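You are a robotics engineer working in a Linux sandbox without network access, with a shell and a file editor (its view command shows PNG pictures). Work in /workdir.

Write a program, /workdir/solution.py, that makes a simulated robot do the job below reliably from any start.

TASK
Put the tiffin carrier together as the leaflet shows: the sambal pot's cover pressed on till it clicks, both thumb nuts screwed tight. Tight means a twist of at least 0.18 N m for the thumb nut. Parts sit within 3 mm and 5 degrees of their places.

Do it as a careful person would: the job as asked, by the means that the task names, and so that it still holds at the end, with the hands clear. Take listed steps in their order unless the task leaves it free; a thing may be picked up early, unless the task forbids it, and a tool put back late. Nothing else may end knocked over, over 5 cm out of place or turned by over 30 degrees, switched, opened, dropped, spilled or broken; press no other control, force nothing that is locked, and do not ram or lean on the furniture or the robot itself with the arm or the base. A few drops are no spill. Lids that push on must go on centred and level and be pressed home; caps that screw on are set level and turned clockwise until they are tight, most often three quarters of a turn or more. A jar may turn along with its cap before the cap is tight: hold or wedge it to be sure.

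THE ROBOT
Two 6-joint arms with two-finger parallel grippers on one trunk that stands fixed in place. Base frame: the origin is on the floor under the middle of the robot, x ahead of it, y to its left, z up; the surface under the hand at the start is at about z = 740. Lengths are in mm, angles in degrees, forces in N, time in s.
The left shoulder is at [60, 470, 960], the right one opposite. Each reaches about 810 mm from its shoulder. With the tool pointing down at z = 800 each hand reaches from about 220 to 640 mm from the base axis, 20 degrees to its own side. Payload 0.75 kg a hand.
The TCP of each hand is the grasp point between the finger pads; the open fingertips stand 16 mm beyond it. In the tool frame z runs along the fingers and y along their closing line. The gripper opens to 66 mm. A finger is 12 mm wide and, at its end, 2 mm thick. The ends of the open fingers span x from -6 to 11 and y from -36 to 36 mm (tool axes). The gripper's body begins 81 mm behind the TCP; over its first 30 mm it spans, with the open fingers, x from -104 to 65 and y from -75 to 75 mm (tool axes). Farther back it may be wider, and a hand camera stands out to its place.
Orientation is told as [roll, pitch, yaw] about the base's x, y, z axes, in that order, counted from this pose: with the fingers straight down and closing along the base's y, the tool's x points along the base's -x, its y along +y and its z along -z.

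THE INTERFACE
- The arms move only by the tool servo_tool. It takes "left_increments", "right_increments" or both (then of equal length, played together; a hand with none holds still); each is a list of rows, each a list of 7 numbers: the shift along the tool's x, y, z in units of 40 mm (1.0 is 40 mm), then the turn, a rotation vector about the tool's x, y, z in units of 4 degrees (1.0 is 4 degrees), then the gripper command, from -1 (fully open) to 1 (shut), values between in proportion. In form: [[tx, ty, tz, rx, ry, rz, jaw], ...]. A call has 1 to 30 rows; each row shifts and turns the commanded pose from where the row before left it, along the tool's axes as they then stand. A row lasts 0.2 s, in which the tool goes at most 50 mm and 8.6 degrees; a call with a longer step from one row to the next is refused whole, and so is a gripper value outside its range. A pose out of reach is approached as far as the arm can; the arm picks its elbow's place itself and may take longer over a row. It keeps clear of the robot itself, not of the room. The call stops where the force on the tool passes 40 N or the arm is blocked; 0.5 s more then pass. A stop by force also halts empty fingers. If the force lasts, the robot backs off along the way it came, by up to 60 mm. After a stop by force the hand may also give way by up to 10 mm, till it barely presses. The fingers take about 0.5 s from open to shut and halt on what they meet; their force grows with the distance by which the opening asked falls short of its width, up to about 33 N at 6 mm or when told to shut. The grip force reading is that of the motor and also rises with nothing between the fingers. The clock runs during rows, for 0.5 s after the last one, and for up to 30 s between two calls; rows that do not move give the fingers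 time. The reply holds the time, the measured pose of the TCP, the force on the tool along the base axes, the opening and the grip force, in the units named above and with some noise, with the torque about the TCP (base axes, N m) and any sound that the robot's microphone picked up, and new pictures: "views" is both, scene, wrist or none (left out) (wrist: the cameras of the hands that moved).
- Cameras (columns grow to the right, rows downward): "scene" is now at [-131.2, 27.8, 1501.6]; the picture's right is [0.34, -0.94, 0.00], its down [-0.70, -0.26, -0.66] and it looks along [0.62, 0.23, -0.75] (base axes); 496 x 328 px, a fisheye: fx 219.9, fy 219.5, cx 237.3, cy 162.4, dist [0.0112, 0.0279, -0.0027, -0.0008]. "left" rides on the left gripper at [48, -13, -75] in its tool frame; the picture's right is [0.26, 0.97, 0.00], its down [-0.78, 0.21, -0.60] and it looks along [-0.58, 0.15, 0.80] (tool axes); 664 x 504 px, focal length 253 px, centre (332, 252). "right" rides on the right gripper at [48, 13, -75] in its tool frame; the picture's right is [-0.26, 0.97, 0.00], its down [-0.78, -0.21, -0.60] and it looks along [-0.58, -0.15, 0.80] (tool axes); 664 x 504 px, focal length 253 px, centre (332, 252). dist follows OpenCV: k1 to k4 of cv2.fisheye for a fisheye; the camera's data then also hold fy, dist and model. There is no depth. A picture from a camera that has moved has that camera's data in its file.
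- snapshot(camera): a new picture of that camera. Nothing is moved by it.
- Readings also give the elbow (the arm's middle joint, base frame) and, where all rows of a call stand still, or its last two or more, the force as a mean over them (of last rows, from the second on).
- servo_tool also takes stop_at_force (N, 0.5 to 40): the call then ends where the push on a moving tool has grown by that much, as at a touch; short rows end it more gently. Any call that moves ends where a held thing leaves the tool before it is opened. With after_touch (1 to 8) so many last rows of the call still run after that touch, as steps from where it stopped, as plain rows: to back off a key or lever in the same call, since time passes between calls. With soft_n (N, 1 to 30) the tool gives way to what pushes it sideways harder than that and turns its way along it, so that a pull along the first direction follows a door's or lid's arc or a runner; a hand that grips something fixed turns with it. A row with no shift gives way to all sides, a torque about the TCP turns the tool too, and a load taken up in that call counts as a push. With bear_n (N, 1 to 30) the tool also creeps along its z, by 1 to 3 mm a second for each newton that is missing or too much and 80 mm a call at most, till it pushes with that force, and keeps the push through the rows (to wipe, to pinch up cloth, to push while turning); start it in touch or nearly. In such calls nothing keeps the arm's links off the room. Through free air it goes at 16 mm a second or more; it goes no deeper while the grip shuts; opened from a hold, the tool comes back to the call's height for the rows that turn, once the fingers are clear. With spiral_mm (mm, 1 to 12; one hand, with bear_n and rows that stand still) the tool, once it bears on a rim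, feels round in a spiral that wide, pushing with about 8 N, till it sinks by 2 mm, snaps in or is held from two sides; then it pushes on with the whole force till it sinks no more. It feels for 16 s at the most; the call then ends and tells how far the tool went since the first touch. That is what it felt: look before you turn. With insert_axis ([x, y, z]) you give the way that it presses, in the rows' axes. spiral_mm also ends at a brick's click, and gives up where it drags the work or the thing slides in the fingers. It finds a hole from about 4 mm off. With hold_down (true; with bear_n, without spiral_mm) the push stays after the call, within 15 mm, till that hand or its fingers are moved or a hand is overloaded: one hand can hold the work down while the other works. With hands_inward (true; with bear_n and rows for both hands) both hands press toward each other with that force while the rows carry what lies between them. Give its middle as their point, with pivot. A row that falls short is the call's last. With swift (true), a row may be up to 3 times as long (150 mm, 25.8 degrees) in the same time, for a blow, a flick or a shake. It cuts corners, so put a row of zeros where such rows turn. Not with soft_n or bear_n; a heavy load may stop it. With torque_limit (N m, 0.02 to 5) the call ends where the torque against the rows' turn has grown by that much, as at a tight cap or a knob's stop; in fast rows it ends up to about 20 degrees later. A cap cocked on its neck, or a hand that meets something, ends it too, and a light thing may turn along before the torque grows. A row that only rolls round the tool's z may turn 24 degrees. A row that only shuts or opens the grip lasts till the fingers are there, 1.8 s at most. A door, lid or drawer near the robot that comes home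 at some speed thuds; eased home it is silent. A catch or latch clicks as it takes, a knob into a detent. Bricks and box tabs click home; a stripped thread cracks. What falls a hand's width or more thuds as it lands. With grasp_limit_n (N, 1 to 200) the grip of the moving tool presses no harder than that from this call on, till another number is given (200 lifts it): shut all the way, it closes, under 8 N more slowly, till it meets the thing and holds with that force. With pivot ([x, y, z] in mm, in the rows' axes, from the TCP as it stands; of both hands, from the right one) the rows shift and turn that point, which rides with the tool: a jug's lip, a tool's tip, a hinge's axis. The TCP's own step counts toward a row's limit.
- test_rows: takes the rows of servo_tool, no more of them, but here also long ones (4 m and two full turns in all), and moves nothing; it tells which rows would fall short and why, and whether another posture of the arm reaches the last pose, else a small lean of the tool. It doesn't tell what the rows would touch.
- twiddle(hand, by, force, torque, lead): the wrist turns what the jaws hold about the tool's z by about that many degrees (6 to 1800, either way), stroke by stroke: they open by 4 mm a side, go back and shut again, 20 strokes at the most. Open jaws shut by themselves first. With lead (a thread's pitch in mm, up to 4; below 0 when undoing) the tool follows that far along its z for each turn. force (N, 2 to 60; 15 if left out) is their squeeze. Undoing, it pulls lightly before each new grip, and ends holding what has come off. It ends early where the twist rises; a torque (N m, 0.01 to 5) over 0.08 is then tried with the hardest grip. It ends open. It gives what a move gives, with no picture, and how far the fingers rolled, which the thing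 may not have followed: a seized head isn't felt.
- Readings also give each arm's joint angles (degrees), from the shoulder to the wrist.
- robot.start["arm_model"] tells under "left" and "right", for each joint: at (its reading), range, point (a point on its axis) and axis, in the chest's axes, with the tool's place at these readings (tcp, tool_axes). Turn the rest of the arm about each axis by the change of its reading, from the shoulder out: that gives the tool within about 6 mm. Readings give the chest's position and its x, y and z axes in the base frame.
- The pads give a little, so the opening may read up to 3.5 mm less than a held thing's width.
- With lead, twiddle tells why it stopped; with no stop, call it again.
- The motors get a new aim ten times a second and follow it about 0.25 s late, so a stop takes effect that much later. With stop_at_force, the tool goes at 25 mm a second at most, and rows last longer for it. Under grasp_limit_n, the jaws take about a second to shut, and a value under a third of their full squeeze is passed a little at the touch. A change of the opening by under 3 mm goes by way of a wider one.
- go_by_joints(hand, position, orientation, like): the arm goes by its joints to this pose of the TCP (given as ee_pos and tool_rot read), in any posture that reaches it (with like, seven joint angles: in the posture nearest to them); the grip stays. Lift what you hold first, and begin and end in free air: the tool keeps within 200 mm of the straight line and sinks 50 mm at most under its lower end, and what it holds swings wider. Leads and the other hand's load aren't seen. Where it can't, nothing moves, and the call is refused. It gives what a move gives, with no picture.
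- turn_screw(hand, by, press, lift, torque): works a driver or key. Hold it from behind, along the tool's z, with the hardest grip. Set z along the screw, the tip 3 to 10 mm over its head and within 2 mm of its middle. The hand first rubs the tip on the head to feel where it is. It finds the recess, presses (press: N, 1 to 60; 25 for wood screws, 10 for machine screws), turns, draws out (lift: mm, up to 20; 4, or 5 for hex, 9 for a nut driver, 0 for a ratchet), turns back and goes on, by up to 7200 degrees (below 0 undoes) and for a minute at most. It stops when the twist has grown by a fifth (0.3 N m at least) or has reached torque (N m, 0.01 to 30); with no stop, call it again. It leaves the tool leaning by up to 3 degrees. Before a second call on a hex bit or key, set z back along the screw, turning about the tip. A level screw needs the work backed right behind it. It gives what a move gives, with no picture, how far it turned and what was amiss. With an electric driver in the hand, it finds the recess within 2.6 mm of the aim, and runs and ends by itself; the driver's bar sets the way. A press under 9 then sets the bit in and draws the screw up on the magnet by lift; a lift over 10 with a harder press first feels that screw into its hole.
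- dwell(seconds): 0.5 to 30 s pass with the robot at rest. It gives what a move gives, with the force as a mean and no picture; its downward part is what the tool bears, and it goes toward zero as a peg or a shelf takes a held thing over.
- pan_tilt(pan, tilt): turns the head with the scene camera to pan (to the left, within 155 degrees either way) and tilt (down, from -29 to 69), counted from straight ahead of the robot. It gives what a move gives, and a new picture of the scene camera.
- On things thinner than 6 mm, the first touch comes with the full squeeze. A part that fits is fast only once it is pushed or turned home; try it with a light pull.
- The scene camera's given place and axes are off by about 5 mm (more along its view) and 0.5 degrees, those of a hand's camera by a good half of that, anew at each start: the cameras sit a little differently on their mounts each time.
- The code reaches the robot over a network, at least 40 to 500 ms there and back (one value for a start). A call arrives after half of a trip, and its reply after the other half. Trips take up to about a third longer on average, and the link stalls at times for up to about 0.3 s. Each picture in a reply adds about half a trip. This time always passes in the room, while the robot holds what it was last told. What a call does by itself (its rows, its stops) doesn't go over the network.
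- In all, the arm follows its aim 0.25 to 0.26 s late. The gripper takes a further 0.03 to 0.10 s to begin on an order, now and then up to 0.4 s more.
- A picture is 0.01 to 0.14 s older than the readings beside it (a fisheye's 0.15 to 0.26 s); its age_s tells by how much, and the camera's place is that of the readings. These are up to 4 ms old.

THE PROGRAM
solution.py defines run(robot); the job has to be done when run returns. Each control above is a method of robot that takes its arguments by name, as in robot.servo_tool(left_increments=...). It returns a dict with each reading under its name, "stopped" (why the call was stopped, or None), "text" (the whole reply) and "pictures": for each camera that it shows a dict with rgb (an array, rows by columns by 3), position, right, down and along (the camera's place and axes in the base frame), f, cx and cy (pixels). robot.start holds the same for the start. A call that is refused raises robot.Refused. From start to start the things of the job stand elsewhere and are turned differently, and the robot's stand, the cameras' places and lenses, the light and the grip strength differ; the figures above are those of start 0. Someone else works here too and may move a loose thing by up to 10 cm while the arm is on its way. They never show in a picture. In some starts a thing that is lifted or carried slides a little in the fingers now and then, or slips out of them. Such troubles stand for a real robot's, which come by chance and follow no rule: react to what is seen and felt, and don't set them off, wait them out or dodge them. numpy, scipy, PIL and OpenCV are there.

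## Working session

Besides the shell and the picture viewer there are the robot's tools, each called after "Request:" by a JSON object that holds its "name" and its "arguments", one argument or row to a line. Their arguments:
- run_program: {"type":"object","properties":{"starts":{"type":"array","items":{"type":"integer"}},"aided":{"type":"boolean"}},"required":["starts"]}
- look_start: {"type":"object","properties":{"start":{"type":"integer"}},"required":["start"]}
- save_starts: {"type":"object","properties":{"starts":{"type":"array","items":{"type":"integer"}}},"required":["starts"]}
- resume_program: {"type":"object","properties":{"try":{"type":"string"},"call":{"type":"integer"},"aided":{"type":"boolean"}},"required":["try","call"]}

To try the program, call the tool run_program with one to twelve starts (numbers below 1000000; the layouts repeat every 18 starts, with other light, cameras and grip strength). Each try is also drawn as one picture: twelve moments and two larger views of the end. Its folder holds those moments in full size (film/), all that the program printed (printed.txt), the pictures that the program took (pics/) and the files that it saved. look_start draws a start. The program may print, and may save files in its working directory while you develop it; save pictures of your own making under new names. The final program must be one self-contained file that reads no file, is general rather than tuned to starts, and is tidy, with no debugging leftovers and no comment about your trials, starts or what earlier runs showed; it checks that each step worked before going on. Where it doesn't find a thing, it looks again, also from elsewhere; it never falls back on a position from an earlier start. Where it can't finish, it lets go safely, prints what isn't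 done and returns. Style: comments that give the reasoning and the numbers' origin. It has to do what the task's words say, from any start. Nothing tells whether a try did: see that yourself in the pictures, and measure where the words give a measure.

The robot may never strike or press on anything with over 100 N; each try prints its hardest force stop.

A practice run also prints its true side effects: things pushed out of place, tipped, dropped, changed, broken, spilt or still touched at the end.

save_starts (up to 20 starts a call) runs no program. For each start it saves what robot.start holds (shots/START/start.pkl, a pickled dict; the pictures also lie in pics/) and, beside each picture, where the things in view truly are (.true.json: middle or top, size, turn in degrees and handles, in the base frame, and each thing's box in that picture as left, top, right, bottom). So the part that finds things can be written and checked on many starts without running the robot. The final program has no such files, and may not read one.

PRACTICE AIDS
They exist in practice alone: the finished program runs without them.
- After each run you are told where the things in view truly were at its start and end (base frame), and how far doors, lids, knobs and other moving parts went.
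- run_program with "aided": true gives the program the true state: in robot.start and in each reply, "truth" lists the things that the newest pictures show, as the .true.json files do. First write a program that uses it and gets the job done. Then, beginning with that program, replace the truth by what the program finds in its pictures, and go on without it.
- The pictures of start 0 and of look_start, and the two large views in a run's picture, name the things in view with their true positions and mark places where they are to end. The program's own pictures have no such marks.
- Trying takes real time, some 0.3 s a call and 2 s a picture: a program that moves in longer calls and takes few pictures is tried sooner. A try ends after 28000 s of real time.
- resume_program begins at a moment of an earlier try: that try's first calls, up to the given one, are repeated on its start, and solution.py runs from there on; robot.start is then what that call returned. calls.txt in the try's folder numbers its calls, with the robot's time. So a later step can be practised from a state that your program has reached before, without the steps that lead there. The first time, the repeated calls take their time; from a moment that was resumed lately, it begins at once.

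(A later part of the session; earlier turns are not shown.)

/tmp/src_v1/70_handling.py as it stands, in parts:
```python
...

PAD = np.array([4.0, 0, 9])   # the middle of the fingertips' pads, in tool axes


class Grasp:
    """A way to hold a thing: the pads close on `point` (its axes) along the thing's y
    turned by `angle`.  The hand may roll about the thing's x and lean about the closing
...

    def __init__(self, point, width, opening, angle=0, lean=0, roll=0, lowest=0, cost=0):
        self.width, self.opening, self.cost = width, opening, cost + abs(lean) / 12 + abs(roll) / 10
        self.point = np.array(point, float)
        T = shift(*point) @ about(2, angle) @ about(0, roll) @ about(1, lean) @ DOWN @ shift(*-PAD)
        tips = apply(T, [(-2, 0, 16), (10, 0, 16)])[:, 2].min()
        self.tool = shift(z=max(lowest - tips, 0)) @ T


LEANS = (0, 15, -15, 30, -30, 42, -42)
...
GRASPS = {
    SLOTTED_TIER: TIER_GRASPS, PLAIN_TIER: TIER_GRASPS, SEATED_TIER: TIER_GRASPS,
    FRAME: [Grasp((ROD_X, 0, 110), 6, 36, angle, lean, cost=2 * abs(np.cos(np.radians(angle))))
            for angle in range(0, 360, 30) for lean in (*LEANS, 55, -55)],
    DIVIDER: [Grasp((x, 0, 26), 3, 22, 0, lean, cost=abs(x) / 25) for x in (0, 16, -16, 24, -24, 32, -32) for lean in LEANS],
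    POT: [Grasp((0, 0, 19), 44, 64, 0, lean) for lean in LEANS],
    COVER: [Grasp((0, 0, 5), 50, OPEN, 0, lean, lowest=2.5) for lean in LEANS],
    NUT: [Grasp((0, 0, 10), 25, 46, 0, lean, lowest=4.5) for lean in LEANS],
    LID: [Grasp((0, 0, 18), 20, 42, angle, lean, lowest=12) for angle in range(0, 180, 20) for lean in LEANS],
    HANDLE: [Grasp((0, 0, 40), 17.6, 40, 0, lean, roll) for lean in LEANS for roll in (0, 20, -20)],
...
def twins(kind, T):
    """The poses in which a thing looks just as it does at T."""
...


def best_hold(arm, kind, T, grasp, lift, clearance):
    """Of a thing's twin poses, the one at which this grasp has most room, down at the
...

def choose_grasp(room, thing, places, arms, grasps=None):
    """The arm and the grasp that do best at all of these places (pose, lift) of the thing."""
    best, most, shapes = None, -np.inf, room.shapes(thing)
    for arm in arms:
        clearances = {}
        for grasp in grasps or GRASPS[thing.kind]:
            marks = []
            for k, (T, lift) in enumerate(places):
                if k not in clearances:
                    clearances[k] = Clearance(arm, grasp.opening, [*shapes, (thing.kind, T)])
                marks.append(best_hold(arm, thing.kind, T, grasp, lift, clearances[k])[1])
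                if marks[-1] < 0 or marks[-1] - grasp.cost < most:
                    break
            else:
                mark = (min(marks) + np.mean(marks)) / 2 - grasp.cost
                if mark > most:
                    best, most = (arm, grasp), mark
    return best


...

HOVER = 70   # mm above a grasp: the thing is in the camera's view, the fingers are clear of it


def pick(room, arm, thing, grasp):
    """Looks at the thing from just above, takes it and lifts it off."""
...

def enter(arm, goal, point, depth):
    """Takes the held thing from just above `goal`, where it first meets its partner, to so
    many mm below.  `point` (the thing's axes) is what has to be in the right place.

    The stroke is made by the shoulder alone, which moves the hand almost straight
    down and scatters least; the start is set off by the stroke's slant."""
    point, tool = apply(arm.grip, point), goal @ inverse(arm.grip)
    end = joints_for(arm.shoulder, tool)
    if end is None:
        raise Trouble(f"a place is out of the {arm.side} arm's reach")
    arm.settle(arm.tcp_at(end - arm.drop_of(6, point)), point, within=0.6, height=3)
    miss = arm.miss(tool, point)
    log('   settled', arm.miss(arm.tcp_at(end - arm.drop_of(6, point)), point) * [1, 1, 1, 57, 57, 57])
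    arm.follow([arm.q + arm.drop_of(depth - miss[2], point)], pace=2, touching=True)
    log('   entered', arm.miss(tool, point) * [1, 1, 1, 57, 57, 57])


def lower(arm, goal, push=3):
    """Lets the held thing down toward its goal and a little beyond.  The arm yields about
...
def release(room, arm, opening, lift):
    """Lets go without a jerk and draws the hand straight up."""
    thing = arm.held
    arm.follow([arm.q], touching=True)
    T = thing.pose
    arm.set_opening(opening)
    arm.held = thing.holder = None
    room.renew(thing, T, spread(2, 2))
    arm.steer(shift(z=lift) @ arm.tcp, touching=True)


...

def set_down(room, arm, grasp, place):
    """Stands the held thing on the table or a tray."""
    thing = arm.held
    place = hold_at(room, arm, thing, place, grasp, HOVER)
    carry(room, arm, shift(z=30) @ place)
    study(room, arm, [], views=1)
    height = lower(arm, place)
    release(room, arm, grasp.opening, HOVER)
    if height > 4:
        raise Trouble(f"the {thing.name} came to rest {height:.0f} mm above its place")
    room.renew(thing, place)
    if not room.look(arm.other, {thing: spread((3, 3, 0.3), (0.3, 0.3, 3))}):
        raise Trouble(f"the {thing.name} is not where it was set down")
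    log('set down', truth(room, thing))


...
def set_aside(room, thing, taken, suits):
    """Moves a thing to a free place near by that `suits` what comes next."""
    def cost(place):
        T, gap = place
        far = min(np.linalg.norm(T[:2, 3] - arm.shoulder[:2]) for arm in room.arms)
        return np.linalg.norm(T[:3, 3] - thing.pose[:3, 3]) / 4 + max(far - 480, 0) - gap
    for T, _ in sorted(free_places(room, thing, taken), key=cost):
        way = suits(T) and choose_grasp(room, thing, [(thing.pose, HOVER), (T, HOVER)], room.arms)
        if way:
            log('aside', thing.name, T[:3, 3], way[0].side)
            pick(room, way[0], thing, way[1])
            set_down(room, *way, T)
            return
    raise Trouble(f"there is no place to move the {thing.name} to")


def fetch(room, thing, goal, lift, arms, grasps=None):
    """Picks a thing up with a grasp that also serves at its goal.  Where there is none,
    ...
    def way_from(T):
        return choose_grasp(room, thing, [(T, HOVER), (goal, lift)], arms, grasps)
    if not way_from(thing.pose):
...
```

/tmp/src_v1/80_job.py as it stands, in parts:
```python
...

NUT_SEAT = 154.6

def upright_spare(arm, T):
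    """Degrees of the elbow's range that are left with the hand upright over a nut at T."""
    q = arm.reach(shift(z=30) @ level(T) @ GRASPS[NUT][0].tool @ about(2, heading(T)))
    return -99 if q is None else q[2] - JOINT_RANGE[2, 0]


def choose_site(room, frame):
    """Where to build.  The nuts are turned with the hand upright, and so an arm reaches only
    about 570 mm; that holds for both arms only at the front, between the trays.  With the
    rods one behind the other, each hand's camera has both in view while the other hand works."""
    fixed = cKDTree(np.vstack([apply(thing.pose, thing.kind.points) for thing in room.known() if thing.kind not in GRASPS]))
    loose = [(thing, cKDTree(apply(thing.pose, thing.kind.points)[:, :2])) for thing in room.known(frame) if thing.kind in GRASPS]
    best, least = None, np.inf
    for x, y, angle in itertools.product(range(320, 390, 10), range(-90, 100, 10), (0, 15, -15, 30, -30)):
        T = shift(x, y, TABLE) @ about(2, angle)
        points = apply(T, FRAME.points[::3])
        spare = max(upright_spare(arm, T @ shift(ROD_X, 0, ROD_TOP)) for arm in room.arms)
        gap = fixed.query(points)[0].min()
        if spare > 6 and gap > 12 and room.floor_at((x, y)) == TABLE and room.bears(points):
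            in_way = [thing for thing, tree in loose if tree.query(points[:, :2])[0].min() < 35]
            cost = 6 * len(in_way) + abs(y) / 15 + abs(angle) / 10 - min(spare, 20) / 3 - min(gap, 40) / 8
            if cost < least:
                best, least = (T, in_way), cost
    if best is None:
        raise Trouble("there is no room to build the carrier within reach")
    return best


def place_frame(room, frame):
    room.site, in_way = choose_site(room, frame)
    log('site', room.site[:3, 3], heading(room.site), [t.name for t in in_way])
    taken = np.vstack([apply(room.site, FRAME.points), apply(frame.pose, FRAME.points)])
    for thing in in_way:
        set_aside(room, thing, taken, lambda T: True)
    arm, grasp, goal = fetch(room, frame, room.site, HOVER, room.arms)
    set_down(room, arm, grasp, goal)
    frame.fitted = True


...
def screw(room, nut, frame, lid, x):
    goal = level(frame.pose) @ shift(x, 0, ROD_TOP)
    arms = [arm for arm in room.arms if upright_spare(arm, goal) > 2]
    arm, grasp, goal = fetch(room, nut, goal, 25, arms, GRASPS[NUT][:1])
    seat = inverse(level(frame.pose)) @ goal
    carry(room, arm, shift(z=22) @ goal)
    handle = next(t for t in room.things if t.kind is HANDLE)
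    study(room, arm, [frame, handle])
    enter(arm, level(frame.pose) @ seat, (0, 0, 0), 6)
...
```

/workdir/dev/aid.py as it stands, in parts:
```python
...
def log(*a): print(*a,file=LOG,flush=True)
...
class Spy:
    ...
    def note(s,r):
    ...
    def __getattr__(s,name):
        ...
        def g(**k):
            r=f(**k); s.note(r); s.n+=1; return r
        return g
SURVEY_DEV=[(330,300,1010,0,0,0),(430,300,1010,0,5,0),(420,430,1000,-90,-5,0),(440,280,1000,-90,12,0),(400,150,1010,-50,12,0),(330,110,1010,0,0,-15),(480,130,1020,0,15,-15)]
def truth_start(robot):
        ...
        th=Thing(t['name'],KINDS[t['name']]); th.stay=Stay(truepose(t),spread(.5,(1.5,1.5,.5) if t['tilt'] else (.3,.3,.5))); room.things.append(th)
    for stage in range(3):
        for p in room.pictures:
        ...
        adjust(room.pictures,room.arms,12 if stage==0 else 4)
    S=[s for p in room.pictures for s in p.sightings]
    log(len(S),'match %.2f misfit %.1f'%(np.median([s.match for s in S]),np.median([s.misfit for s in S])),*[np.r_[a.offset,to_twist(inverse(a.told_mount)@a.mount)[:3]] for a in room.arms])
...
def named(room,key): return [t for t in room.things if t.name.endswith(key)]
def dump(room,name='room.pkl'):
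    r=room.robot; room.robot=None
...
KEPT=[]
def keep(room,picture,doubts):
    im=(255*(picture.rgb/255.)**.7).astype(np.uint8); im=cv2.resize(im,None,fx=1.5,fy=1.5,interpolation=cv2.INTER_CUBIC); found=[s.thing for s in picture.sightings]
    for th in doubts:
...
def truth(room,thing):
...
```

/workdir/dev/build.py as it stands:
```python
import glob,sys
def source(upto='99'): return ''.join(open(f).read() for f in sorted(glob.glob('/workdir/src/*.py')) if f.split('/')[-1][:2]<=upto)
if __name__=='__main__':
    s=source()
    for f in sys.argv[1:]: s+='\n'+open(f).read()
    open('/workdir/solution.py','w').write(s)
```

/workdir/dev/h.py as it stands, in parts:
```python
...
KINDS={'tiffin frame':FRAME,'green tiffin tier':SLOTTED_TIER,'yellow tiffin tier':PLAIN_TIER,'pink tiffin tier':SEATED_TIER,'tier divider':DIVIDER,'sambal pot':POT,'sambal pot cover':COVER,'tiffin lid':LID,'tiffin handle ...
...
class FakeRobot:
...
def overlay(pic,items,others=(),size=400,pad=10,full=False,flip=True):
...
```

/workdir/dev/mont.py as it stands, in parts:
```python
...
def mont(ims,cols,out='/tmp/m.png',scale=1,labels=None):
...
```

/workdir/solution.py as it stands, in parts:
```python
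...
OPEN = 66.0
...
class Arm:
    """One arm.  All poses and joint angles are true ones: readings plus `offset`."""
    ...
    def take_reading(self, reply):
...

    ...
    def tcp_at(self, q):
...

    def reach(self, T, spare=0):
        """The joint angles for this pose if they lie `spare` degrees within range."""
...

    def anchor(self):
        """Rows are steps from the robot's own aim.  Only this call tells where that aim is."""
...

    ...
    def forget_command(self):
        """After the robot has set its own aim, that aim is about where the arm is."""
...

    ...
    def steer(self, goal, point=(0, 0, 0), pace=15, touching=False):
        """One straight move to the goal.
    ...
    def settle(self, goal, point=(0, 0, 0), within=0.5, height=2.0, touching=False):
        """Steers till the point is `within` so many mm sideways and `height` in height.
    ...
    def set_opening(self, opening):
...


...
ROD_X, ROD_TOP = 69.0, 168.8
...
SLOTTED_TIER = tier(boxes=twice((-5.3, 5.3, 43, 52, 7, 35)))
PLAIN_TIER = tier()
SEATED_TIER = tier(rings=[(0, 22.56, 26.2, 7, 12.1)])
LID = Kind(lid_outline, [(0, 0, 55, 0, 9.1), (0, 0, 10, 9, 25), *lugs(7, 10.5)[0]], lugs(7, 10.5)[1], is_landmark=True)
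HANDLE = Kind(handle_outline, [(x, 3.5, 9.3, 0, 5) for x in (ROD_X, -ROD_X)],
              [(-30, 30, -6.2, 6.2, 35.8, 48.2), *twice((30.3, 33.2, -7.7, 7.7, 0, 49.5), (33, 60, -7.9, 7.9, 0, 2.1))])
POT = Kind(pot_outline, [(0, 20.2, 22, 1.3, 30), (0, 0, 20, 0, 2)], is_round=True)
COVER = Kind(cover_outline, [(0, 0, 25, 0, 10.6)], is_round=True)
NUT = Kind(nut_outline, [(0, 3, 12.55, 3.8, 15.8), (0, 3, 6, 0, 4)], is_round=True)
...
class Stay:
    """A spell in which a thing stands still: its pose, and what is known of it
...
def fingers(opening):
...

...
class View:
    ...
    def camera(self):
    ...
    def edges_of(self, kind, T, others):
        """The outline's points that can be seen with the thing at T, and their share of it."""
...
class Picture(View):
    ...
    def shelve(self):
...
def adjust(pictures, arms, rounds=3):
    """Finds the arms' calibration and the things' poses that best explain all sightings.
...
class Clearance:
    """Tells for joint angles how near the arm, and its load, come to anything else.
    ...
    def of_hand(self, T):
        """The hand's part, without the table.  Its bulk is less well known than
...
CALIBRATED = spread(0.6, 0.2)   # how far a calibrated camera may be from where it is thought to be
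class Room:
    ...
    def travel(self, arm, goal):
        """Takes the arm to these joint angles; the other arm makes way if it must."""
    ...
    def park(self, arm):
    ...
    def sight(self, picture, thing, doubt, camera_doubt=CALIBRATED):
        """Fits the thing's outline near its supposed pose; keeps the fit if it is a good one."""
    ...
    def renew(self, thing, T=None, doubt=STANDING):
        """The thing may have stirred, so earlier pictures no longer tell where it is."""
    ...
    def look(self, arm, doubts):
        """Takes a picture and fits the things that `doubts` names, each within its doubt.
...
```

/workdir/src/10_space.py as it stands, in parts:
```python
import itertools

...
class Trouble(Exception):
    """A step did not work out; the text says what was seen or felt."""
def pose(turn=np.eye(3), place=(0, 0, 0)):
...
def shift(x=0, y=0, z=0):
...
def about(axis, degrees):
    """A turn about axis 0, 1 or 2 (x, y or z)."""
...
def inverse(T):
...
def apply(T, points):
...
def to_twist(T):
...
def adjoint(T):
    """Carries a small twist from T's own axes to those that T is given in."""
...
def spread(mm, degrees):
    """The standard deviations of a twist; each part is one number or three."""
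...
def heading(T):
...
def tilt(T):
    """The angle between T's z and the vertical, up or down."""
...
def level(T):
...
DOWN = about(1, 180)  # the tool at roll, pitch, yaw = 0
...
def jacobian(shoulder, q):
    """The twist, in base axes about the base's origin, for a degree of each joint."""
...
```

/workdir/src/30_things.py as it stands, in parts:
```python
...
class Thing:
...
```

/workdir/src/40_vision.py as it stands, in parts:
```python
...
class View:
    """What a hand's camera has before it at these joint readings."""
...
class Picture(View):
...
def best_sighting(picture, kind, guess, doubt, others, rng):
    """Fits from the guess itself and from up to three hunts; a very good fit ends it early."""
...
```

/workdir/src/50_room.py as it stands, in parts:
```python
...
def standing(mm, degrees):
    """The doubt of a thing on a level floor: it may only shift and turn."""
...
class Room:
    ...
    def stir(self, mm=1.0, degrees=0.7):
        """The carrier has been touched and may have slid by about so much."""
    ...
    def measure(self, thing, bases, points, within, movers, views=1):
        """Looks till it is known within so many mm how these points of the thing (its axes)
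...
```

```bash
cd /workdir; python3 - <<'EOF'
p='src/70_handling.py'; s=open(p).read()
s=s.replace('''    def __init__(self, point, width, opening, angle=0, lean=0, roll=0, lowest=0, cost=0):
        self.width, self.opening, self.cost = width, opening, cost + abs(lean) / 12 + abs(roll) / 10
        self.point = np.array(point, float)
        T = shift(*point) @ about(2, angle) @ about(0, roll) @ about(1, lean) @ DOWN @ shift(*-PAD)
''','''    def __init__(self, point, width, opening, angle=0, lean=0, roll=0, lowest=0, cost=0, pad=PAD):
        self.width, self.opening, self.cost = width, opening, cost + abs(lean) / 12 + abs(roll) / 10
        self.point, self.letting = np.array(point, float), width + 8   # it is let go by 4 mm a side
        T = shift(*point) @ about(2, angle) @ about(0, roll) @ about(1, lean) @ DOWN @ shift(*-np.array(pad))
''')
s=s.replace('''    POT: [Grasp((0, 0, 19), 44, 64, 0, lean) for lean in LEANS],
    COVER: [Grasp((0, 0, 5), 50, OPEN, 0, lean, lowest=2.5) for lean in LEANS],
    NUT: [Grasp((0, 0, 10), 25, 46, 0, lean, lowest=4.5) for lean in LEANS],
''','''    POT: [Grasp((0, 0, 24), 44, opening, 0, lean) for lean in LEANS for opening in (64, 53)],
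    COVER: [Grasp((0, 0, 5), 50, opening, 0, lean, lowest=2.5) for lean in LEANS for opening in (OPEN, 59)],
    # A nut is held on the wrist's axis, so that it can be turned.
    NUT: [Grasp((0, 0, 11), 25, opening, 0, lean, lowest=6, pad=(0, 0, 9)) for lean in LEANS for opening in (46, 35)],
''')
s=s.replace("GRASPS[NUT][:1]","GRASPS[NUT][:2]")
a=s.index("def choose_grasp"); b=s.index("def enter(")
s=s[:a]+'''def choose_grasp(room, thing, start, goal, lift, arms, grasps=None):
    """The arm and the grasp that do best both where the thing is and at its goal."""
    best, most, shapes = None, -np.inf, room.shapes(thing)
    for arm in arms:
        at_start = functools.cache(lambda opening: Clearance(arm, opening, [*shapes, (thing.kind, start)]))
        at_goal = functools.cache(lambda opening: Clearance(arm, opening, shapes))
        for grasp in grasps or GRASPS[thing.kind]:
            first = best_hold(arm, thing.kind, start, grasp, HOVER, at_start(grasp.opening))[1]
            if first >= 0 and first - grasp.cost > most:
                second = best_hold(arm, thing.kind, goal, grasp, lift, at_goal(grasp.letting))[1]
                mark = (min(first, second) + (first + second) / 2) / 2 - grasp.cost
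                if second >= 0 and mark > most:
                    best, most = (arm, grasp), mark
    return best


def hold_at(room, arm, thing, T, grasp, lift):
    """The twin of T at which the grasp fits best."""
    shapes = room.shapes(thing) + [(thing.kind, T)] * (not thing.holder)
    twin, _ = best_hold(arm, thing.kind, T, grasp, lift, Clearance(arm, grasp.letting if thing.holder else grasp.opening, shapes))
    if twin is None:
        raise Trouble(f"the {arm.side} hand has no room at the {thing.name}")
    return twin


def pick(room, arm, thing, grasp):
    """Looks at the thing from just above, takes it and lifts it off."""
    room.park(arm.other)
    arm.set_opening(OPEN)
    room.renew(thing, hold_at(room, arm, thing, thing.pose, grasp, HOVER), spread((2, 2, 0.5), (0.5, 0.5, 1.5)))
    room.travel(arm, arm.reach(shift(z=HOVER) @ thing.pose @ grasp.tool))
    if not room.look(arm, [thing]):
        raise Trouble(f"the {thing.name} is not where it was")
    tool = thing.pose @ grasp.tool
    arm.set_opening(grasp.opening)
    # The fingertips stop just over the thing to take aim.
    above = shift(z=min(thing.kind.height - grasp.point[2], 25) + 16) @ tool
    arm.steer(above, PAD)
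    arm.settle(above, PAD, within=1.2, height=4)
    arm.steer(tool, PAD, touching=True)
    arm.settle(tool, PAD, within=1.2, height=1.5, touching=True)
    miss = arm.miss(tool, PAD)
    log('pick', thing.name, arm.side, 'miss', miss * [1, 1, 1, 57, 57, 57], np.round(arm.q))
    if np.linalg.norm(miss[:3]) > 4:
        raise Trouble(f"the {arm.side} hand did not get down round the {thing.name}")
    arm.set_opening(0)
    log('   width', arm.width, arm.reply[arm.side + '_finger_force'])
    if not grasp.width - 4.5 < arm.width < grasp.width + 3:
        raise Trouble(f"the fingers closed to {arm.width:.0f} mm on the {thing.name}")
    # Closing centres the thing between the fingers.
    grip = inverse(arm.tcp) @ thing.pose
    arm.held, arm.grip, thing.holder = thing, shift(y=-apply(grip, grasp.point)[1]) @ grip, arm
    arm.steer(shift(z=20) @ arm.tcp, pace=8, touching=True)
    arm.steer(shift(z=HOVER) @ tool, touching=True)


def study(room, arm, bases, points, within, slid=2.5, views=2):
    """Measures how these points of the held thing lie to the last of `bases`.  Since it was
    last seen it may have `slid` along the pads by so many mm, and turned by as many degrees."""
    carry = adjoint(inverse(arm.grip) @ shift(*PAD))
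    room.renew(arm.held, arm.held.pose, carry * spread((slid, slid / 2, slid), slid) ** 2 @ carry.T + np.diag(CALIBRATED ** 2))
    room.measure(arm.held, bases, points, within, [arm.other], views)


'''+s[b:]
s=s.replace('''HOVER = 70   # mm above a grasp: the thing is in the camera's view, the fingers are clear of it


''','')
s=s.replace('''in tool axes


class Grasp''','''in tool axes
HOVER = 70   # mm above a grasp: the thing is in the camera's view, the fingers are clear of it


class Grasp''')
s=s.replace('''    room.renew(thing, T, spread(2, 2))
    arm.steer''','''    room.renew(thing, T, spread(1.5, 1.5))
    arm.steer''')
s=s.replace('''    study(room, arm, [], views=1)
    height = lower(arm, place)
    release(room, arm, grasp.opening, HOVER)''','''    study(room, arm, [], FOOT * thing.kind.radius, 3, views=1)
    height = lower(arm, place)
    release(room, arm, grasp.letting, HOVER)''')
s=s.replace('''    room.renew(thing, place)
    if not room.look(arm.other, {thing: spread((3, 3, 0.3), (0.3, 0.3, 3))}):
        raise Trouble(f"the {thing.name} is not where it was set down")
    log('set down', truth(room, thing))''','''    room.renew(thing, place, standing(3, 3))
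    room.measure(thing, [], FOOT * thing.kind.radius, 2.5, room.arms)''')
s=s.replace('''def set_down(''','''FOOT = np.array([(1, 0, 0), (-1, 0, 0), (0, 0.5, 0)])


def set_down(''')
s=s.replace("choose_grasp(room, thing, [(thing.pose, HOVER), (T, HOVER)], room.arms)","choose_grasp(room, thing, thing.pose, T, HOVER, room.arms)")
s=s.replace("choose_grasp(room, thing, [(T, HOVER), (goal, lift)], arms, grasps)","choose_grasp(room, thing, T, goal, lift, arms, grasps)")
open(p,'w').write(s)
p='src/10_space.py'; s=open(p).read()
s=s.replace("import itertools","import functools\nimport itertools")
open(p,'w').write(s)

p='src/80_job.py'; s=open(p).read()
s=s.replace("level(T) @ GRASPS[NUT][0].tool @ about(2, heading(T)))","shift(*T[:3, 3]) @ GRASPS[NUT][0].tool)")
s=s.replace("(0, 15, -15, 30, -30))","(15, -15, 25, -25, 35, -35, 45, -45))").replace("range(320, 390, 10)","range(330, 390, 10)")
s=s.replace("cost = 6 * len(in_way) + abs(y) / 15 + abs(angle) / 10 - min(spare, 20) / 3 - min(gap, 40) / 8","cost = 3 * len(in_way) + abs(y) / 10 + abs(angle) / 15 - min(spare, 20) / 3 - min(gap, 40) / 8")
a=s.index("    frame.fitted = True")
s=s[:a]+'''    room.frame = frame


def check_seat(room, thing, base, seat, points):
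    room.stir(1.5, 1)
    thing.stay = Stay(inverse(room.frame.pose) @ base.pose @ seat, spread(2, 2), room.frame.stay)
    room.measure(thing, [base] if base is not room.frame else [*room.fitted[-1:], base], points, 0.6, room.arms, 2)
    log('SEAT', thing.name, to_twist(inverse(base.pose @ seat) @ thing.pose) * [1, 1, 1, 57, 57, 57], truth(room, thing))
    thing.seat = inverse(room.frame.pose) @ thing.pose
    if thing not in room.fitted:
        room.fitted.append(thing)


def landmarks(room):
    """The carrier's uppermost big part, which shows well, and the frame, which it helps to find."""
    return [thing for thing in room.fitted if thing.kind.radius > 70 and thing.kind is not HANDLE][-1:] + [room.frame]


def thread(room, thing, seat, eye_height):
    """Puts a part's two eyes over the rods and lets it down to its seat."""
    frame, lift = room.frame, ROD_TOP - eye_height - seat
    eyes = np.array([(ROD_X, 0, eye_height), (-ROD_X, 0, eye_height)])
    arm, grasp, goal = fetch(room, thing, frame.pose @ shift(z=seat), lift + 25, room.arms)
    twin = about(2, heading(inverse(frame.pose) @ goal))
    carry(room, arm, shift(z=lift + 20) @ goal)
    room.stir()
    study(room, arm, landmarks(room), eyes, 0.35)
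    for _ in range(6):
        enter(arm, level(frame.pose) @ shift(z=seat + lift) @ twin, (0, 0, eye_height), 8)
        room.stir()
        study(room, arm, landmarks(room), eyes, 0.5, 1, 1)
        off = apply(inverse(frame.pose @ twin) @ thing.pose, eyes) - eyes * [1, 1, 0] - (0, 0, ROD_TOP)
        log('   EYES', off.ravel())
        if off[:, 2].max() < -2.5 and np.hypot(*off[:, :2].T).max() < 3:
            break
        arm.steer(shift(z=12) @ arm.tcp, touching=True)
        room.stir()
        study(room, arm, landmarks(room), eyes, 0.35, 1)
    else:
        raise Trouble(f"the {thing.name} does not go on the rods")
    lower(arm, level(frame.pose) @ shift(z=seat) @ twin)
    release(room, arm, grasp.letting, lift + 30)
    check_seat(room, thing, frame, shift(z=seat) @ twin, eyes)


def insert(room, thing, base, seat, meets, shown, points):
    """Sets a part into another.  It meets it `meets` mm above its seat, and is studied `shown` mm above."""
    arm, grasp, goal = fetch(room, thing, base.pose @ seat, shown + 20, room.arms)
    seat = inverse(base.pose) @ goal
    carry(room, arm, shift(z=shown + 15) @ goal)
    arm.steer(shift(z=shown) @ goal @ inverse(arm.grip))
    room.stir()
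    study(room, arm, list(dict.fromkeys([landmarks(room)[0], base])), points, 0.4)
    arm.heard = ""
    enter(arm, shift(z=meets) @ level(base.pose @ seat), (0, 0, 0), min(meets + 2, 7))
    lower(arm, level(base.pose @ seat))
    log('   in hand at', to_twist(inverse(base.pose @ seat) @ thing.pose) * [1, 1, 1, 57, 57, 57], 'click' in arm.heard)
    release(room, arm, grasp.letting, shown + 40)
    check_seat(room, thing, base, seat, points)
    return arm


def press_cover(room, arm, cover):
    arm.set_opening(20)
    clearance = room.clearance(arm)
    tool = max((twin @ shift(z=10.6) @ about(1, lean) @ DOWN @ shift(-4, 0, -16) for twin in twins(COVER, level(cover.pose)) for lean in (0, 10, -10)),
               key=lambda T: -99 if arm.reach(shift(z=40) @ T, 4) is None else clearance.of_hand(shift(z=10) @ T) - tilt(T) / 3 - abs(arm.reach(shift(z=40) @ T) - arm.q).sum() / 50)
    room.park(arm.other)
    room.travel(arm, arm.reach(shift(z=40) @ tool))
    arm.settle(shift(z=5) @ tool, (4, 0, 16), within=1)
    arm.heard = ""
    for push in (5, 10, 15, 20, 25, 30):
        arm.steer(shift(z=-push) @ tool, (4, 0, 16), pace=3, touching=True)
        log('press', push, arm.miss(tool, (4, 0, 16)), arm.reply[arm.side + '_wrist_force'], 'click' in arm.heard)
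        if 'click' in arm.heard:
            log(arm.reply['text'][-400:])
            break
    arm.steer(shift(z=70) @ tool, touching=True)


def screw(room, nut, x):
    frame = room.frame
    goal = level(frame.pose) @ shift(x, 0, ROD_TOP)
    arms = [arm for arm in room.arms if upright_spare(arm, goal) > 2]
    arm, grasp, goal = fetch(room, nut, goal, 25, arms, GRASPS[NUT][:2])
    seat = inverse(level(frame.pose)) @ goal
    carry(room, arm, shift(z=20) @ goal)
    room.stir()
    study(room, arm, landmarks(room), [(0, 0, 0)], 0.3)
    enter(arm, level(frame.pose) @ seat, (0, 0, 0), 6)
    room.stir()
    study(room, arm, landmarks(room), [(0, 0, 0)], 0.4, 1, 1)
    log('   NUT at', to_twist(inverse(frame.pose @ seat) @ nut.pose) * [1, 1, 1, 57, 57, 57], np.round(arm.q))
    save(room, 'nut%d' % (x < 0))
    for k in range(4):
        r = room.robot.twiddle(hand=arm.side, by=1080, force=15, torque=0.25, lead=1.0)
        arm.take_reading(r)
        log(r['stopped'], r['text'])
        arm.forget_command()
        arm.opening = arm.width
        log(arm.miss(frame.pose @ seat @ inverse(arm.grip)), np.round(arm.q))
        room.look(arm.other, [])
        log(truth(room, nut), truth(room, frame))
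        if r['stopped']:
            break
    arm.anchor()
    release(room, arm, 36, 50)
    check_seat(room, nut, frame, shift(x, 0, NUT_SEAT), [(0, 0, 0)])
'''
s=s.replace("NUT_SEAT = 154.6","NUT_SEAT = 157.0")
open(p,'w').write(s)

p='dev/aid.py'; s=open(p).read()
a=s.index("    for stage in range(3):"); b=s.index("    S=[s for p in")
s=s[:a]+'''    P=room.pictures; room.pictures=[]
    for p in P:
        room.pictures.append(p)
        for th in room.things:
            if th.kind in (SLOTTED_TIER,PLAIN_TIER,SEATED_TIER,LID) and np.linalg.norm(th.pose[:3,3]-p.camera[:3,3])<480 and p.edges_of(th.kind,th.pose,[])[1]>.6: room.sight(p,th)
        p.shelve()
    for k in range(4): room.adjust()
'''+s[b:]
s=s.replace("def keep(room,picture,doubts):","def keep(room,picture,doubts,found):").replace("; found=[s.thing for s in picture.sightings]","")
a=s.index("def dump("); b=s.index("KEPT=[]")
s=s[:a]+'''import sys,types
def _mod():
    m=types.ModuleType(__name__); m.__dict__.update(globals()); sys.modules[__name__]=m
def _kinds(): return {k:v for k,v in globals().items() if isinstance(v,Kind)}
def save(room,name):
    _mod(); K={id(v):k for k,v in _kinds().items()}; big={id(p.rgb) for p in room.pictures}
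    class P(pickle.Pickler):
        def persistent_id(s,o):
            if isinstance(o,Spy): return 'robot'
            if isinstance(o,Adjustment) or id(o) in big or (isinstance(o,dict) and 'rgb' in o): return 'none'
            return K.get(id(o))
    P(open(name+'.pkl','wb')).dump((room,room.robot.truth)); log('SAVED',name,'call',room.robot.n,'t',room.robot.last['t'])
def load(path,robot):
    K=_kinds(); spy=Spy(robot)
    class U(pickle.Unpickler):
        def persistent_load(s,k): return spy if k=='robot' else K.get(k)
        def find_class(s,m,n): return globals()[n] if m==__name__ or m=='<run_path>' else super().find_class(m,n)
    room,tr=U(open(path,'rb')).load(); spy.truth=tr; return room
'''+s[b:]
s=s.replace("r=f(**k); s.note(r); s.n+=1; return r","r=f(**k); s.note(r); s.n+=1; return r\n")
s+='''_play=Arm.play; STIFF=open('stiff.txt','w')
def _p(self,*a,**k):
    _play(self,*a,**k); r=self.reply; T=self.tcp_at(self.reading); F=np.array(r[self.side+'_wrist_force']); M=np.array(r[self.side+'_ft_torque'])+np.cross(T[:3,3]/1000,F)
    J=np.degrees(jacobian(self.shoulder,self.reading)); print(self.sign,*np.round(np.r_[self.reading,self.command-self.reading,J[:3].T@F/1000+J[3:].T@M],3),file=STIFF,flush=True)
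Arm.play=_p
'''
open(p,'w').write(s)
EOF
cat > dev/probe5.py <<'EOF'
import traceback
def run(robot):
  try:
    room=truth_start(robot)
    N=lambda k:named(room,k)[0]; O=[(0,0,0)]
    frame=N('frame'); place_frame(room,frame)
    thread(room,N('green tiffin tier'),4,43.5)
    insert(room,N('divider'),N('green tiffin tier'),shift(z=4.3)@about(2,90),31,55,[(50,0,0),(-50,0,0)])
    thread(room,N('yellow tiffin tier'),50,43.5)
    thread(room,N('pink tiffin tier'),96,43.5); save(room,'pink')
    insert(room,N('pot'),N('pink tiffin tier'),shift(z=5),7,40,O)
    arm=insert(room,N('cover'),N('pot'),shift(z=23),7,25,O); save(room,'cover')
    press_cover(room,arm,N('cover'))
    check_seat(room,N('cover'),N('pot'),shift(z=22),O)
    thread(room,N('lid'),141.5,7)
    thread(room,N('handle'),152,0); save(room,'handle')
    for nut,x in zip(named(room,'nut'),(69,-69)): screw(room,nut,x)
    for a in room.arms: room.park(a)
  except Exception: log(traceback.format_exc())
  log('cpu',time.process_time())
EOF
python3 dev/build.py dev/aid.py dev/probe5.py; python3 -m pyflakes solution.py 2>&1 | head
```

```text
python3.13: No module named pyflakes
```

Request:
{"name": "run_program", "arguments": {
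  "starts": [0,1,4],
  "aided": true
}}

```text
start 0: the program ran to its end; ended at 437 s after 241 calls; force stops 0; side effects: none; picture: runs/011_start0/film.png
truly, at the start (base frame, mm): tiffin frame middle [485.0, -21.0, 824.0], turned -161.0 degrees; green tiffin tier middle [394.0, 317.0, 770.0], turned 161.0 degrees; yellow tiffin tier middle [583.0, 332.0, 770.0], turned 177.0 degrees; pink tiffin tier middle [445.0, -245.0, 769.0], turned 180.0 degrees; tier divider middle [423.0, 204.0, 762.0], turned -88.0 degrees; sambal pot middle [555.0, 179.0, 759.0], turned 168.0 degrees; tiffin lid middle [445.0, -405.0, 757.0], turned 180.0 degrees; tiffin handle middle [637.0, -333.0, 769.0], turned 34.0 degrees; sambal pot cover middle [628.0, -93.0, 746.0], turned 173.0 degrees; thumb nut middle [328.0, 175.0, 748.0], turned 121.0 degrees; thumb nut middle [313.0, -237.0, 748.0], turned -114.0 degrees; black tier tray middle [490.0, 286.0, 747.0], turned -88.0 degrees
truly, at the end (base frame, mm): tiffin frame middle [338.0, 2.0, 824.0], turned -147.0 degrees; green tiffin tier middle [338.0, 1.0, 770.0], turned 33.0 degrees; yellow tiffin tier middle [339.0, 2.0, 816.0], turned -147.0 degrees; pink tiffin tier middle [338.0, 3.0, 862.0], turned -147.0 degrees; sambal pot middle [555.0, 179.0, 759.0], turned 168.0 degrees; tiffin lid middle [445.0, -405.0, 757.0], turned -180.0 degrees; tiffin handle middle [637.0, -333.0, 769.0], turned 34.0 degrees; thumb nut middle [313.0, -237.0, 748.0], turned -114.0 degrees; black tier tray middle [490.0, 286.0, 747.0], turned -88.0 degrees; black lid tray middle [500.0, -330.0, 745.0], turned -90.0 degrees

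start 1: the program ran to its end; ended at 540 s after 268 calls; force stops 0; side effects: none; picture: runs/011_start1/film.png
truly, at the start (base frame, mm): tiffin frame middle [489.0, -38.0, 824.0], turned 142.0 degrees; green tiffin tier middle [390.0, 331.0, 769.0], turned 83.0 degrees; yellow tiffin tier middle [532.0, 315.0, 769.0], turned -89.0 degrees; pink tiffin tier middle [395.0, -245.0, 769.0], turned -180.0 degrees; tier divider middle [391.0, 173.0, 762.0], turned -89.0 degrees; sambal pot middle [307.0, 37.0, 755.0], turned -161.0 degrees; tiffin lid middle [362.0, -401.0, 757.0], turned -173.0 degrees; tiffin handle middle [616.0, -328.0, 769.0], turned 34.0 degrees; sambal pot cover middle [315.0, -112.0, 746.0], turned 137.0 degrees; thumb nut middle [624.0, 302.0, 748.0], turned -134.0 degrees; thumb nut middle [277.0, -218.0, 748.0], turned 0.0 degrees; black lid tray middle [450.0, -330.0, 745.0], turned -90.0 degrees; tiffin leaflet middle [730.0, -40.0, 873.0], turned -90.0 degrees; black tier tray middle [460.0, 254.0, 747.0], turned -89.0 degrees
truly, at the end (base frame, mm): tiffin frame middle [352.0, -7.0, 824.0], turned 135.0 degrees; green tiffin tier middle [352.0, -8.0, 770.0], turned 135.0 degrees; yellow tiffin tier middle [351.0, -8.0, 816.0], turned 136.0 degrees; pink tiffin tier middle [353.0, -7.0, 862.0], turned -45.0 degrees; sambal pot middle [453.0, 238.0, 759.0], turned 15.0 degrees; tiffin lid middle [362.0, -401.0, 757.0], turned -173.0 degrees; tiffin handle middle [616.0, -328.0, 769.0], turned 34.0 degrees; sambal pot cover middle [315.0, -112.0, 746.0], turned 137.0 degrees; thumb nut middle [277.0, -218.0, 748.0], turned 0.0 degrees; black tier tray middle [460.0, 254.0, 747.0], turned -89.0 degrees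; tiffin leaflet middle [730.0, -40.0, 873.0], turned -90.0 degrees; black lid tray middle [450.0, -330.0, 745.0], turned -90.0 degrees

start 4: the program ran to its end; ended at 426 s after 250 calls; force stops 0; side effects: none; picture: runs/011_start4/film.png
truly, at the start (base frame, mm): tiffin frame middle [431.0, -37.0, 824.0], turned -75.0 degrees; green tiffin tier middle [364.0, 316.0, 769.0], turned -82.0 degrees; yellow tiffin tier middle [507.0, 315.0, 769.0], turned 100.0 degrees; pink tiffin tier middle [403.0, -237.0, 769.0], turned 178.0 degrees; tier divider middle [386.0, 178.0, 762.0], turned -82.0 degrees; sambal pot middle [485.0, 166.0, 759.0], turned 35.0 degrees; tiffin lid middle [438.0, -416.0, 757.0], turned 70.0 degrees; tiffin handle middle [604.0, -440.0, 769.0], turned 137.0 degrees; sambal pot cover middle [581.0, -197.0, 750.0], turned 160.0 degrees; thumb nut middle [329.0, 130.0, 752.0], turned 94.0 degrees; thumb nut middle [323.0, -106.0, 748.0], turned 155.0 degrees; black lid tray middle [456.0, -324.0, 745.0], turned -92.0 degrees; tiffin leaflet middle [731.0, -53.0, 873.0], turned -91.0 degrees; black tier tray middle [445.0, 267.0, 747.0], turned -82.0 degrees
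truly, at the end (base frame, mm): tiffin frame middle [331.0, 1.0, 824.0], turned -140.0 degrees; green tiffin tier middle [331.0, 1.0, 770.0], turned 40.0 degrees; yellow tiffin tier middle [332.0, 1.0, 816.0], turned -140.0 degrees; pink tiffin tier middle [332.0, 1.0, 862.0], turned -140.0 degrees; sambal pot middle [485.0, 166.0, 759.0], turned 35.0 degrees; tiffin lid middle [438.0, -416.0, 757.0], turned 70.0 degrees; tiffin handle middle [604.0, -440.0, 769.0], turned 137.0 degrees; sambal pot cover middle [581.0, -197.0, 750.0], turned 160.0 degrees; thumb nut middle [329.0, 130.0, 752.0], turned 94.0 degrees; thumb nut middle [323.0, -106.0, 748.0], turned 155.0 degrees; black tier tray middle [445.0, 267.0, 747.0], turned -82.0 degrees; black lid tray middle [456.0, -324.0, 745.0], turned -92.0 degrees; tiffin leaflet middle [731.0, -53.0, 873.0], turned -91.0 degrees
```

```bash
cd /workdir; grep -v "^   look\|^   lower\|^   view" runs/011_start0/log.txt | cut -c1-220 | tail -60; for s in 1 4; do grep "EYES\|SEAT\|Trouble\|cpu" runs/011_start$s/log.txt | cut -c1-200; done
```

```text
18 match 0.78 misfit 2.3 [ 0.61 -0.08  0.7  -2.41 -1.49 -0.69  0.98 -1.05 -0.91] [ 0.59  0.76  0.18 -2.1   0.56  1.52 -2.22 -0.22 -3.27]
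site [330.   0. 740.] 35.0 []
fetch tiffin frame right [ 69.   0. 110.] 1.2246467991473532e-16
pick tiffin frame right miss [ 0.28 -0.03  0.68  0.22 -0.1   0.08] [ 49.  47. -35.   0.  78. 121.]
   width 5.2 33.0
  measured blur 1.43 true [329.0, 0.0, 847.0] yaw -144.0 tilt 2 | est [326.2  -2.9 846.8] yaw -144.3 tilt 2.1
  measured blur 1.36 true [336.0, 3.0, 824.0] yaw -145.0 tilt 0 | est [332.7   1.2 824. ] yaw -145.4 tilt 0.3
fetch green tiffin tier left [28.3  45.29 36.  ] 1.6
pick green tiffin tier left miss [-0.48  0.63 -0.22 -0.04 -0.11 -0.12] [-32.  21.  29.  -2.  42.  19.]
   width 2.5 32.9
  measured blur 0.32 true [330.0, 4.0, 904.0] yaw 34.0 tilt 1 | est [329.5   1.5 905.7] yaw 34.0 tilt 1.2 true [336.0, 3.0, 824.0] yaw -145.0 tilt 0 | est [335.4   2.6 824.6] yaw -145.6 tilt 0.1
   settled [-0.43  0.31  0.96 -0.21 -0.07  0.38]
   entered [-0.22  0.86  6.87 -0.46 -0.36  0.34]
  measured blur 0.39 true [336.0, 4.0, 883.0] yaw 34.0 tilt 0 | est [335.2   2.8 882. ] yaw 34.2 tilt 0.7 true [336.0, 3.0, 824.0] yaw -145.0 tilt 0 | est [335.1   2.  824.2] yaw -145.7 tilt 0.1
   EYES [ 0.3   0.22 -8.67  0.3   0.41 -9.25]
  measured blur 0.34 true [337.0, 2.0, 770.0] yaw 34.0 tilt 0 | est [335.2   0.5 769.3] yaw 33.9 tilt 0.0 true [337.0, 3.0, 824.0] yaw -146.0 tilt 0 | est [335.3   0.8 824.2] yaw -145.2 tilt 0.2
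SEAT green tiffin tier [-0.08 -0.41 -0.36 -0.11 -0.06 -0.88] true [337.0, 2.0, 770.0] yaw 34.0 tilt 0 | est [335.2   0.5 769.3] yaw 33.9 tilt 0.0
fetch tier divider left [-16.   0.  26.] 1.8900000000000001
pick tier divider left miss [-1.17 -0.03 -0.14  0.08  0.19 -0.11] [-43.  29.  18.  19.  33. -59.]
   width 1.8 33.0
  measured blur 0.37 true [334.0, 4.0, 815.0] yaw -146.0 tilt 1 | est [332.7   1.1 816.4] yaw -56.9 tilt 0.9 true [337.0, 2.0, 770.0] yaw 34.0 tilt 0 | est [335.5  -0.1 769.5] yaw 34.1 tilt 0.2
   settled [ 0.01  0.35  0.79 -0.04 -0.02 -0.02]
   entered [ 0.19  0.49  4.07 -0.09 -0.06  0.07]
   in hand at [ 2.63 -0.34  2.68  0.25 -0.72 -0.03] False
SEAT tier divider [ 2.28 -2.45  0.89 -3.84 -0.2  -0.  ] true [339.0, 0.0, 768.0] yaw -145.0 tilt 0 | est [336.9  -3.1 767.1] yaw -56.0 tilt 4.0
fetch yellow tiffin tier left [ 0.  53.4 36. ] 0.0
pick yellow tiffin tier left miss [0.05 0.4  0.17 0.17 0.22 0.01] [-10.  48. -23.   1.  64.  -7.]
   width 2.5 33.4
  measured blur 0.35 true [338.0, 4.0, 906.0] yaw -144.0 tilt 1 | est [337.2   0.8 906.6] yaw 35.9 tilt 0.9 true [338.0, 2.0, 824.0] yaw -146.0 tilt 0 | est [336.1  -0.8 824.2] yaw -147.0 tilt 0.1
   settled [-0.16  0.57  0.36  0.16 -0.1   0.18]
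   entered [-0.11 -0.49  6.65 -0.38 -0.31  0.03]
  measured blur 0.45 true [337.0, 3.0, 881.0] yaw -147.0 tilt 1 | est [336.4   0.5 882. ] yaw 33.0 tilt 0.8 true [338.0, 2.0, 824.0] yaw -147.0 tilt 0 | est [337.   -1.3 824.1] yaw -147.4 tilt 0.0
   EYES [ 0.31  2.04 -8.71  0.31  1.13 -9.11]
  measured blur 0.30 true [339.0, 1.0, 816.0] yaw -147.0 tilt 0 | est [337.3  -1.8 815.1] yaw 32.9 tilt 0.1 true [338.0, 2.0, 824.0] yaw -147.0 tilt 0 | est [336.2  -1.5 823.9] yaw -147.1 tilt 0.4
SEAT yellow tiffin tier [ 0.86 -0.89 -0.29 -0.12 -0.19  0.03] true [339.0, 1.0, 816.0] yaw -147.0 tilt 0 | est [337.3  -1.8 815.1] yaw 32.9 tilt 0.1
fetch pink tiffin tier right [ 0.  53.4 36. ] 0.0
pick pink tiffin tier right miss [-0.39  0.11  0.18 -0.16  0.2  -0.26] [24. 30. 12. -1. 49. 24.]
   width 2.7 32.9
  measured blur 0.34 true [333.0, 1.0, 904.0] yaw -146.0 tilt 1 | est [332.4  -2.  902.9] yaw -147.0 tilt 0.9 true [338.0, 2.0, 824.0] yaw -147.0 tilt 0 | est [336.1  -1.1 823.5] yaw -147.0 tilt 0.4
   settled [-0.03 -0.    0.54  0.14 -0.17 -0.25]
   entered [-0.13  0.66  7.19  0.71 -0.48 -0.05]
  measured blur 0.44 true [338.0, 1.0, 884.0] yaw -146.0 tilt 1 | est [336.4  -2.3 882.3] yaw -146.8 tilt 0.6 true [338.0, 2.0, 824.0] yaw -147.0 tilt 0 | est [336.2  -1.2 823.8] yaw -147.1 tilt 0.5
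   EYES [ 0.96  0.98 -8.37  0.96  0.36 -8.37]
  measured blur 0.33 true [338.0, 3.0, 862.0] yaw -147.0 tilt 0 | est [336.9  -0.4 860.9] yaw -147.3 tilt 0.5 true [338.0, 2.0, 824.0] yaw -147.0 tilt 0 | est [336.2  -1.1 823.8] yaw -147.2 tilt 0.3
SEAT pink tiffin tier [-0.77 -0.33 -0.41 -0.   -0.18 -0.13] true [338.0, 3.0, 862.0] yaw -147.0 tilt 0 | est [336.9  -0.4 860.9] yaw -147.3 tilt 0.5
Traceback (most recent call last):
  File "solution.py", line 1618, in run
    thread(room,N('pink tiffin tier'),96,43.5); save(room,'pink')
                                                ~~~~^^^^^^^^^^^^^
  File "solution.py", line 1582, in save
    P(open(name+'.pkl','wb')).dump((room,room.robot.truth)); log('SAVED',name,'call',room.robot.n,'t',room.robot.last['t'])
                                                                                                      ~~~~~~~~~~~~~~~^^^^^
KeyError: 't'

cpu 61.098650934
   EYES [ -0.96  -0.87  -9.29  -0.93  -0.88 -12.31]
SEAT green tiffin tier [-0.32  0.44  0.22 -0.31  0.02 -0.17] true [351.0, -6.0, 770.0] yaw 135.0 tilt 0 | est [348.2  -4.6 769. ] yaw 134.7 tilt 0.5
SEAT tier divider [-4.91 -1.33  0.83 -1.24 -0.13  0.08] true [352.0, -8.0, 768.0] yaw -45.0 tilt 0 | est [345.9  -9.9 767.4] yaw 44.9 tilt 1.6
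   EYES [-0.22  0.36 -9.05 -0.19  1.34 -6.58]
SEAT yellow tiffin tier [ 0.27 -0.74  0.66  0.04  0.01  0.35] true [351.0, -8.0, 816.0] yaw 136.0 tilt 0 | est [348.6  -6.7 816.1] yaw -45.2 tilt 0.1
   EYES [-0.62 -0.08 -6.78 -0.62  0.99 -7.18]
SEAT pink tiffin tier [-0.72 -0.29 -0.29  0.1   0.11 -0.49] true [353.0, -7.0, 862.0] yaw -45.0 tilt 0 | est [349.4  -6.8 861.5] yaw 134.1 tilt 0.2
cpu 57.022184287
   EYES [  0.47   1.35  -9.79   0.47   1.46 -10.16]
SEAT green tiffin tier [-0.59 -0.54 -0.03 -0.08 -0.19  0.12] true [330.0, -1.0, 770.0] yaw 35.0 tilt 0 | est [330.8  -1.1 768.7] yaw 35.0 tilt 0.2
SEAT tier divider [ 1.61 -5.53  1.82 -7.42  0.2   0.25] true [331.0, -2.0, 768.0] yaw -145.0 tilt 0 | est [329.2  -4.2 768.2] yaw -54.9 tilt 7.5
   EYES [  0.24   1.09 -20.24   0.25   0.87 -18.43]
SEAT yellow tiffin tier [ 0.43 -0.97 -0.5  -0.1  -0.19  0.18] true [332.0, 0.0, 816.0] yaw -140.0 tilt 0 | est [332.2  -0.5 814.9] yaw 40.6 tilt 0.4
   EYES [-1.12  1.21 -6.41 -1.11  0.33 -7.63]
SEAT pink tiffin tier [-0.83 -0.01 -0.47 -0.45  0.24  0.12] true [332.0, 1.0, 862.0] yaw -140.0 tilt 0 | est [332.5   0.4 861.1] yaw -139.2 tilt 0.5
cpu 55.196621708
```

```bash
cd /workdir; sed -i "s/,'t',room.robot.last\['t'\])/)/" dev/aid.py; grep -n "divider" runs/011_start4/log.txt | cut -c1-150; cat > dev/zoom.py <<'EOF'
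"""zoom.py RUN name-suffix n,n,n : crops of the looks round a thing"""
import sys; sys.path.insert(0,'/workdir/dev')
from h import *
def sights(run):
    f=open(f'/workdir/runs/{run}/sights.pkl','rb'); out=[]
    while True:
        try: out.append(pickle.load(f))
        except Exception: return out
def restore(run,d,room=None):
    st=int(run.split('start')[1]); room=room or Room(FakeRobot(pickle.load(open(f'/workdir/runs/{run}/start.pkl','rb')) if os.path.exists(f'/workdir/runs/{run}/start.pkl') else pickle.load(open(f'/workdir/shots/{st}/start.pkl','rb'))))
    for a,(o,m),w in zip(room.arms,d['cal'],d['widths']): a.offset,a.mount,a.width=o,m,w
    a=room.arms[d['side']=='right']; a.other.reading=d['screen']
    P=Picture.__new__(Picture); View.__init__(P,a,d['reading'],room.arms); P.sightings=[]; P.slip=d['slip']; P.shelve()
    fs=sorted(f for f in glob.glob(f'/workdir/runs/{run}/pics/*.png') if 'scene' not in f and '/000_' not in f)
    P.rgb=cv2.imread(fs[d['n']])[...,::-1].copy()
    others=[]
    for n,T in d['others']:
        t=Thing(n,KINDS[n]); t.stay=Stay(T,spread(1,1)); others.append(t)
    return room,P,others
if __name__=='__main__':
    run,key=sys.argv[1:3]; ns=[int(a) for a in sys.argv[3].split(',')]; S=sights(run); ims=[]; size=int(sys.argv[4]) if len(sys.argv)>4 else 480
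    for n in ns:
        d=[d for d in S if d['n']==n and d['name'].endswith(key)][-1]; room,P,others=restore(run,d); k=KINDS[d['name']]
        s=best_sighting(P,k,d['T'],d['doubt'],others,np.random.default_rng(0)); print(n,round(s.match,2),round(s.share,2))
        ims.append(overlay(P,[(k,s.pose)],others,size,25))
    mont(ims,min(4,len(ims)),labels=ns)
EOF
ls runs/011_start4/pics | head -5; ls runs/011_start4/pics | wc -l; ls runs/011_start4/look* | tail -1
```

```text
79:fetch tier divider left [-16.   0.  26.] 1.8900000000000001
80:   look 27 left tier divider match 0.95 share 1.00 [-0.8   0.24 -0.05  0.03  0.1   0.09] sd 3.1
81:pick tier divider left miss [ 0.26  0.21  0.02 -0.06 -0.05  0.48] [-49.  29.  19.  22.  36. -74.]
85:   look 28 right tier divider match 0.92 share 0.61 [-3.88  0.17 -2.81  0.    0.72 -0.35] sd 4.5
88:   look 29 right tier divider match 0.77 share 0.41 [-0.69  0.33 -1.29 -0.22 -0.3  -0.22] sd 1.4
99:   look 30 left tier divider match 0.97 share 0.59 [ 0.01 -0.39 -3.36 -0.44 -1.79 -0.05] sd 3.6
102:   look 31 right tier divider match 0.91 share 0.55 [-2.54 -1.62  3.49 -2.08  1.25  0.11] sd 3.1
105:   look 32 left tier divider match 1.00 share 0.64 [ 4.35 -1.93  0.21 -2.48  0.08  0.5 ] sd 1.3
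108:   look 33 left tier divider match 0.98 share 0.64 [ 0.33 -0.86 -0.18 -1.61 -0.06  0.18] sd 0.9
111:   look 34 left tier divider match 0.95 share 0.64 [-0.03 -1.05 -0.2  -1.71 -0.12  0.06] sd 0.9
114:   look 35 right tier divider match 0.95 share 0.61 [-0.12 -0.88 -0.01 -1.3   0.11 -0.37] sd 0.8
117:   look 36 right tier divider match 0.90 share 0.64 [-0.13 -0.27  0.02 -0.37  0.13 -0.16] sd 0.8
118:SEAT tier divider [ 1.61 -5.53  1.82 -7.42  0.2   0.25] true [331.0, -2.0, 768.0] yaw -145.0 tilt 0 | est [329.2  -4.2 768.2] yaw -54.9 tilt 7.5
170:   look 46 left tier divider match 0.00 share 0.00  sd 2.7
171:   look 46 left tier divider match 0.00 share 0.00  sd 2.7
175:   look 47 right tier divider match 0.00 share 0.00  sd 1.7
176:   look 47 right tier divider match 0.00 share 0.00  sd 1.7
000_left.json
000_left.png
000_right.json
000_right.png
000_scene.json
124
runs/011_start4/look058.jpg
```

```bash
cd /workdir; python3 dev/zoom.py 011_start4 divider 27,28,29,30,31,32,35,36 440
```

```text
27 0.95 1.0
28 0.95 0.61
29 0.77 0.41
30 0.97 0.59
31 0.95 0.58
32 1.0 0.64
35 0.95 0.61
36 0.9 0.64
```

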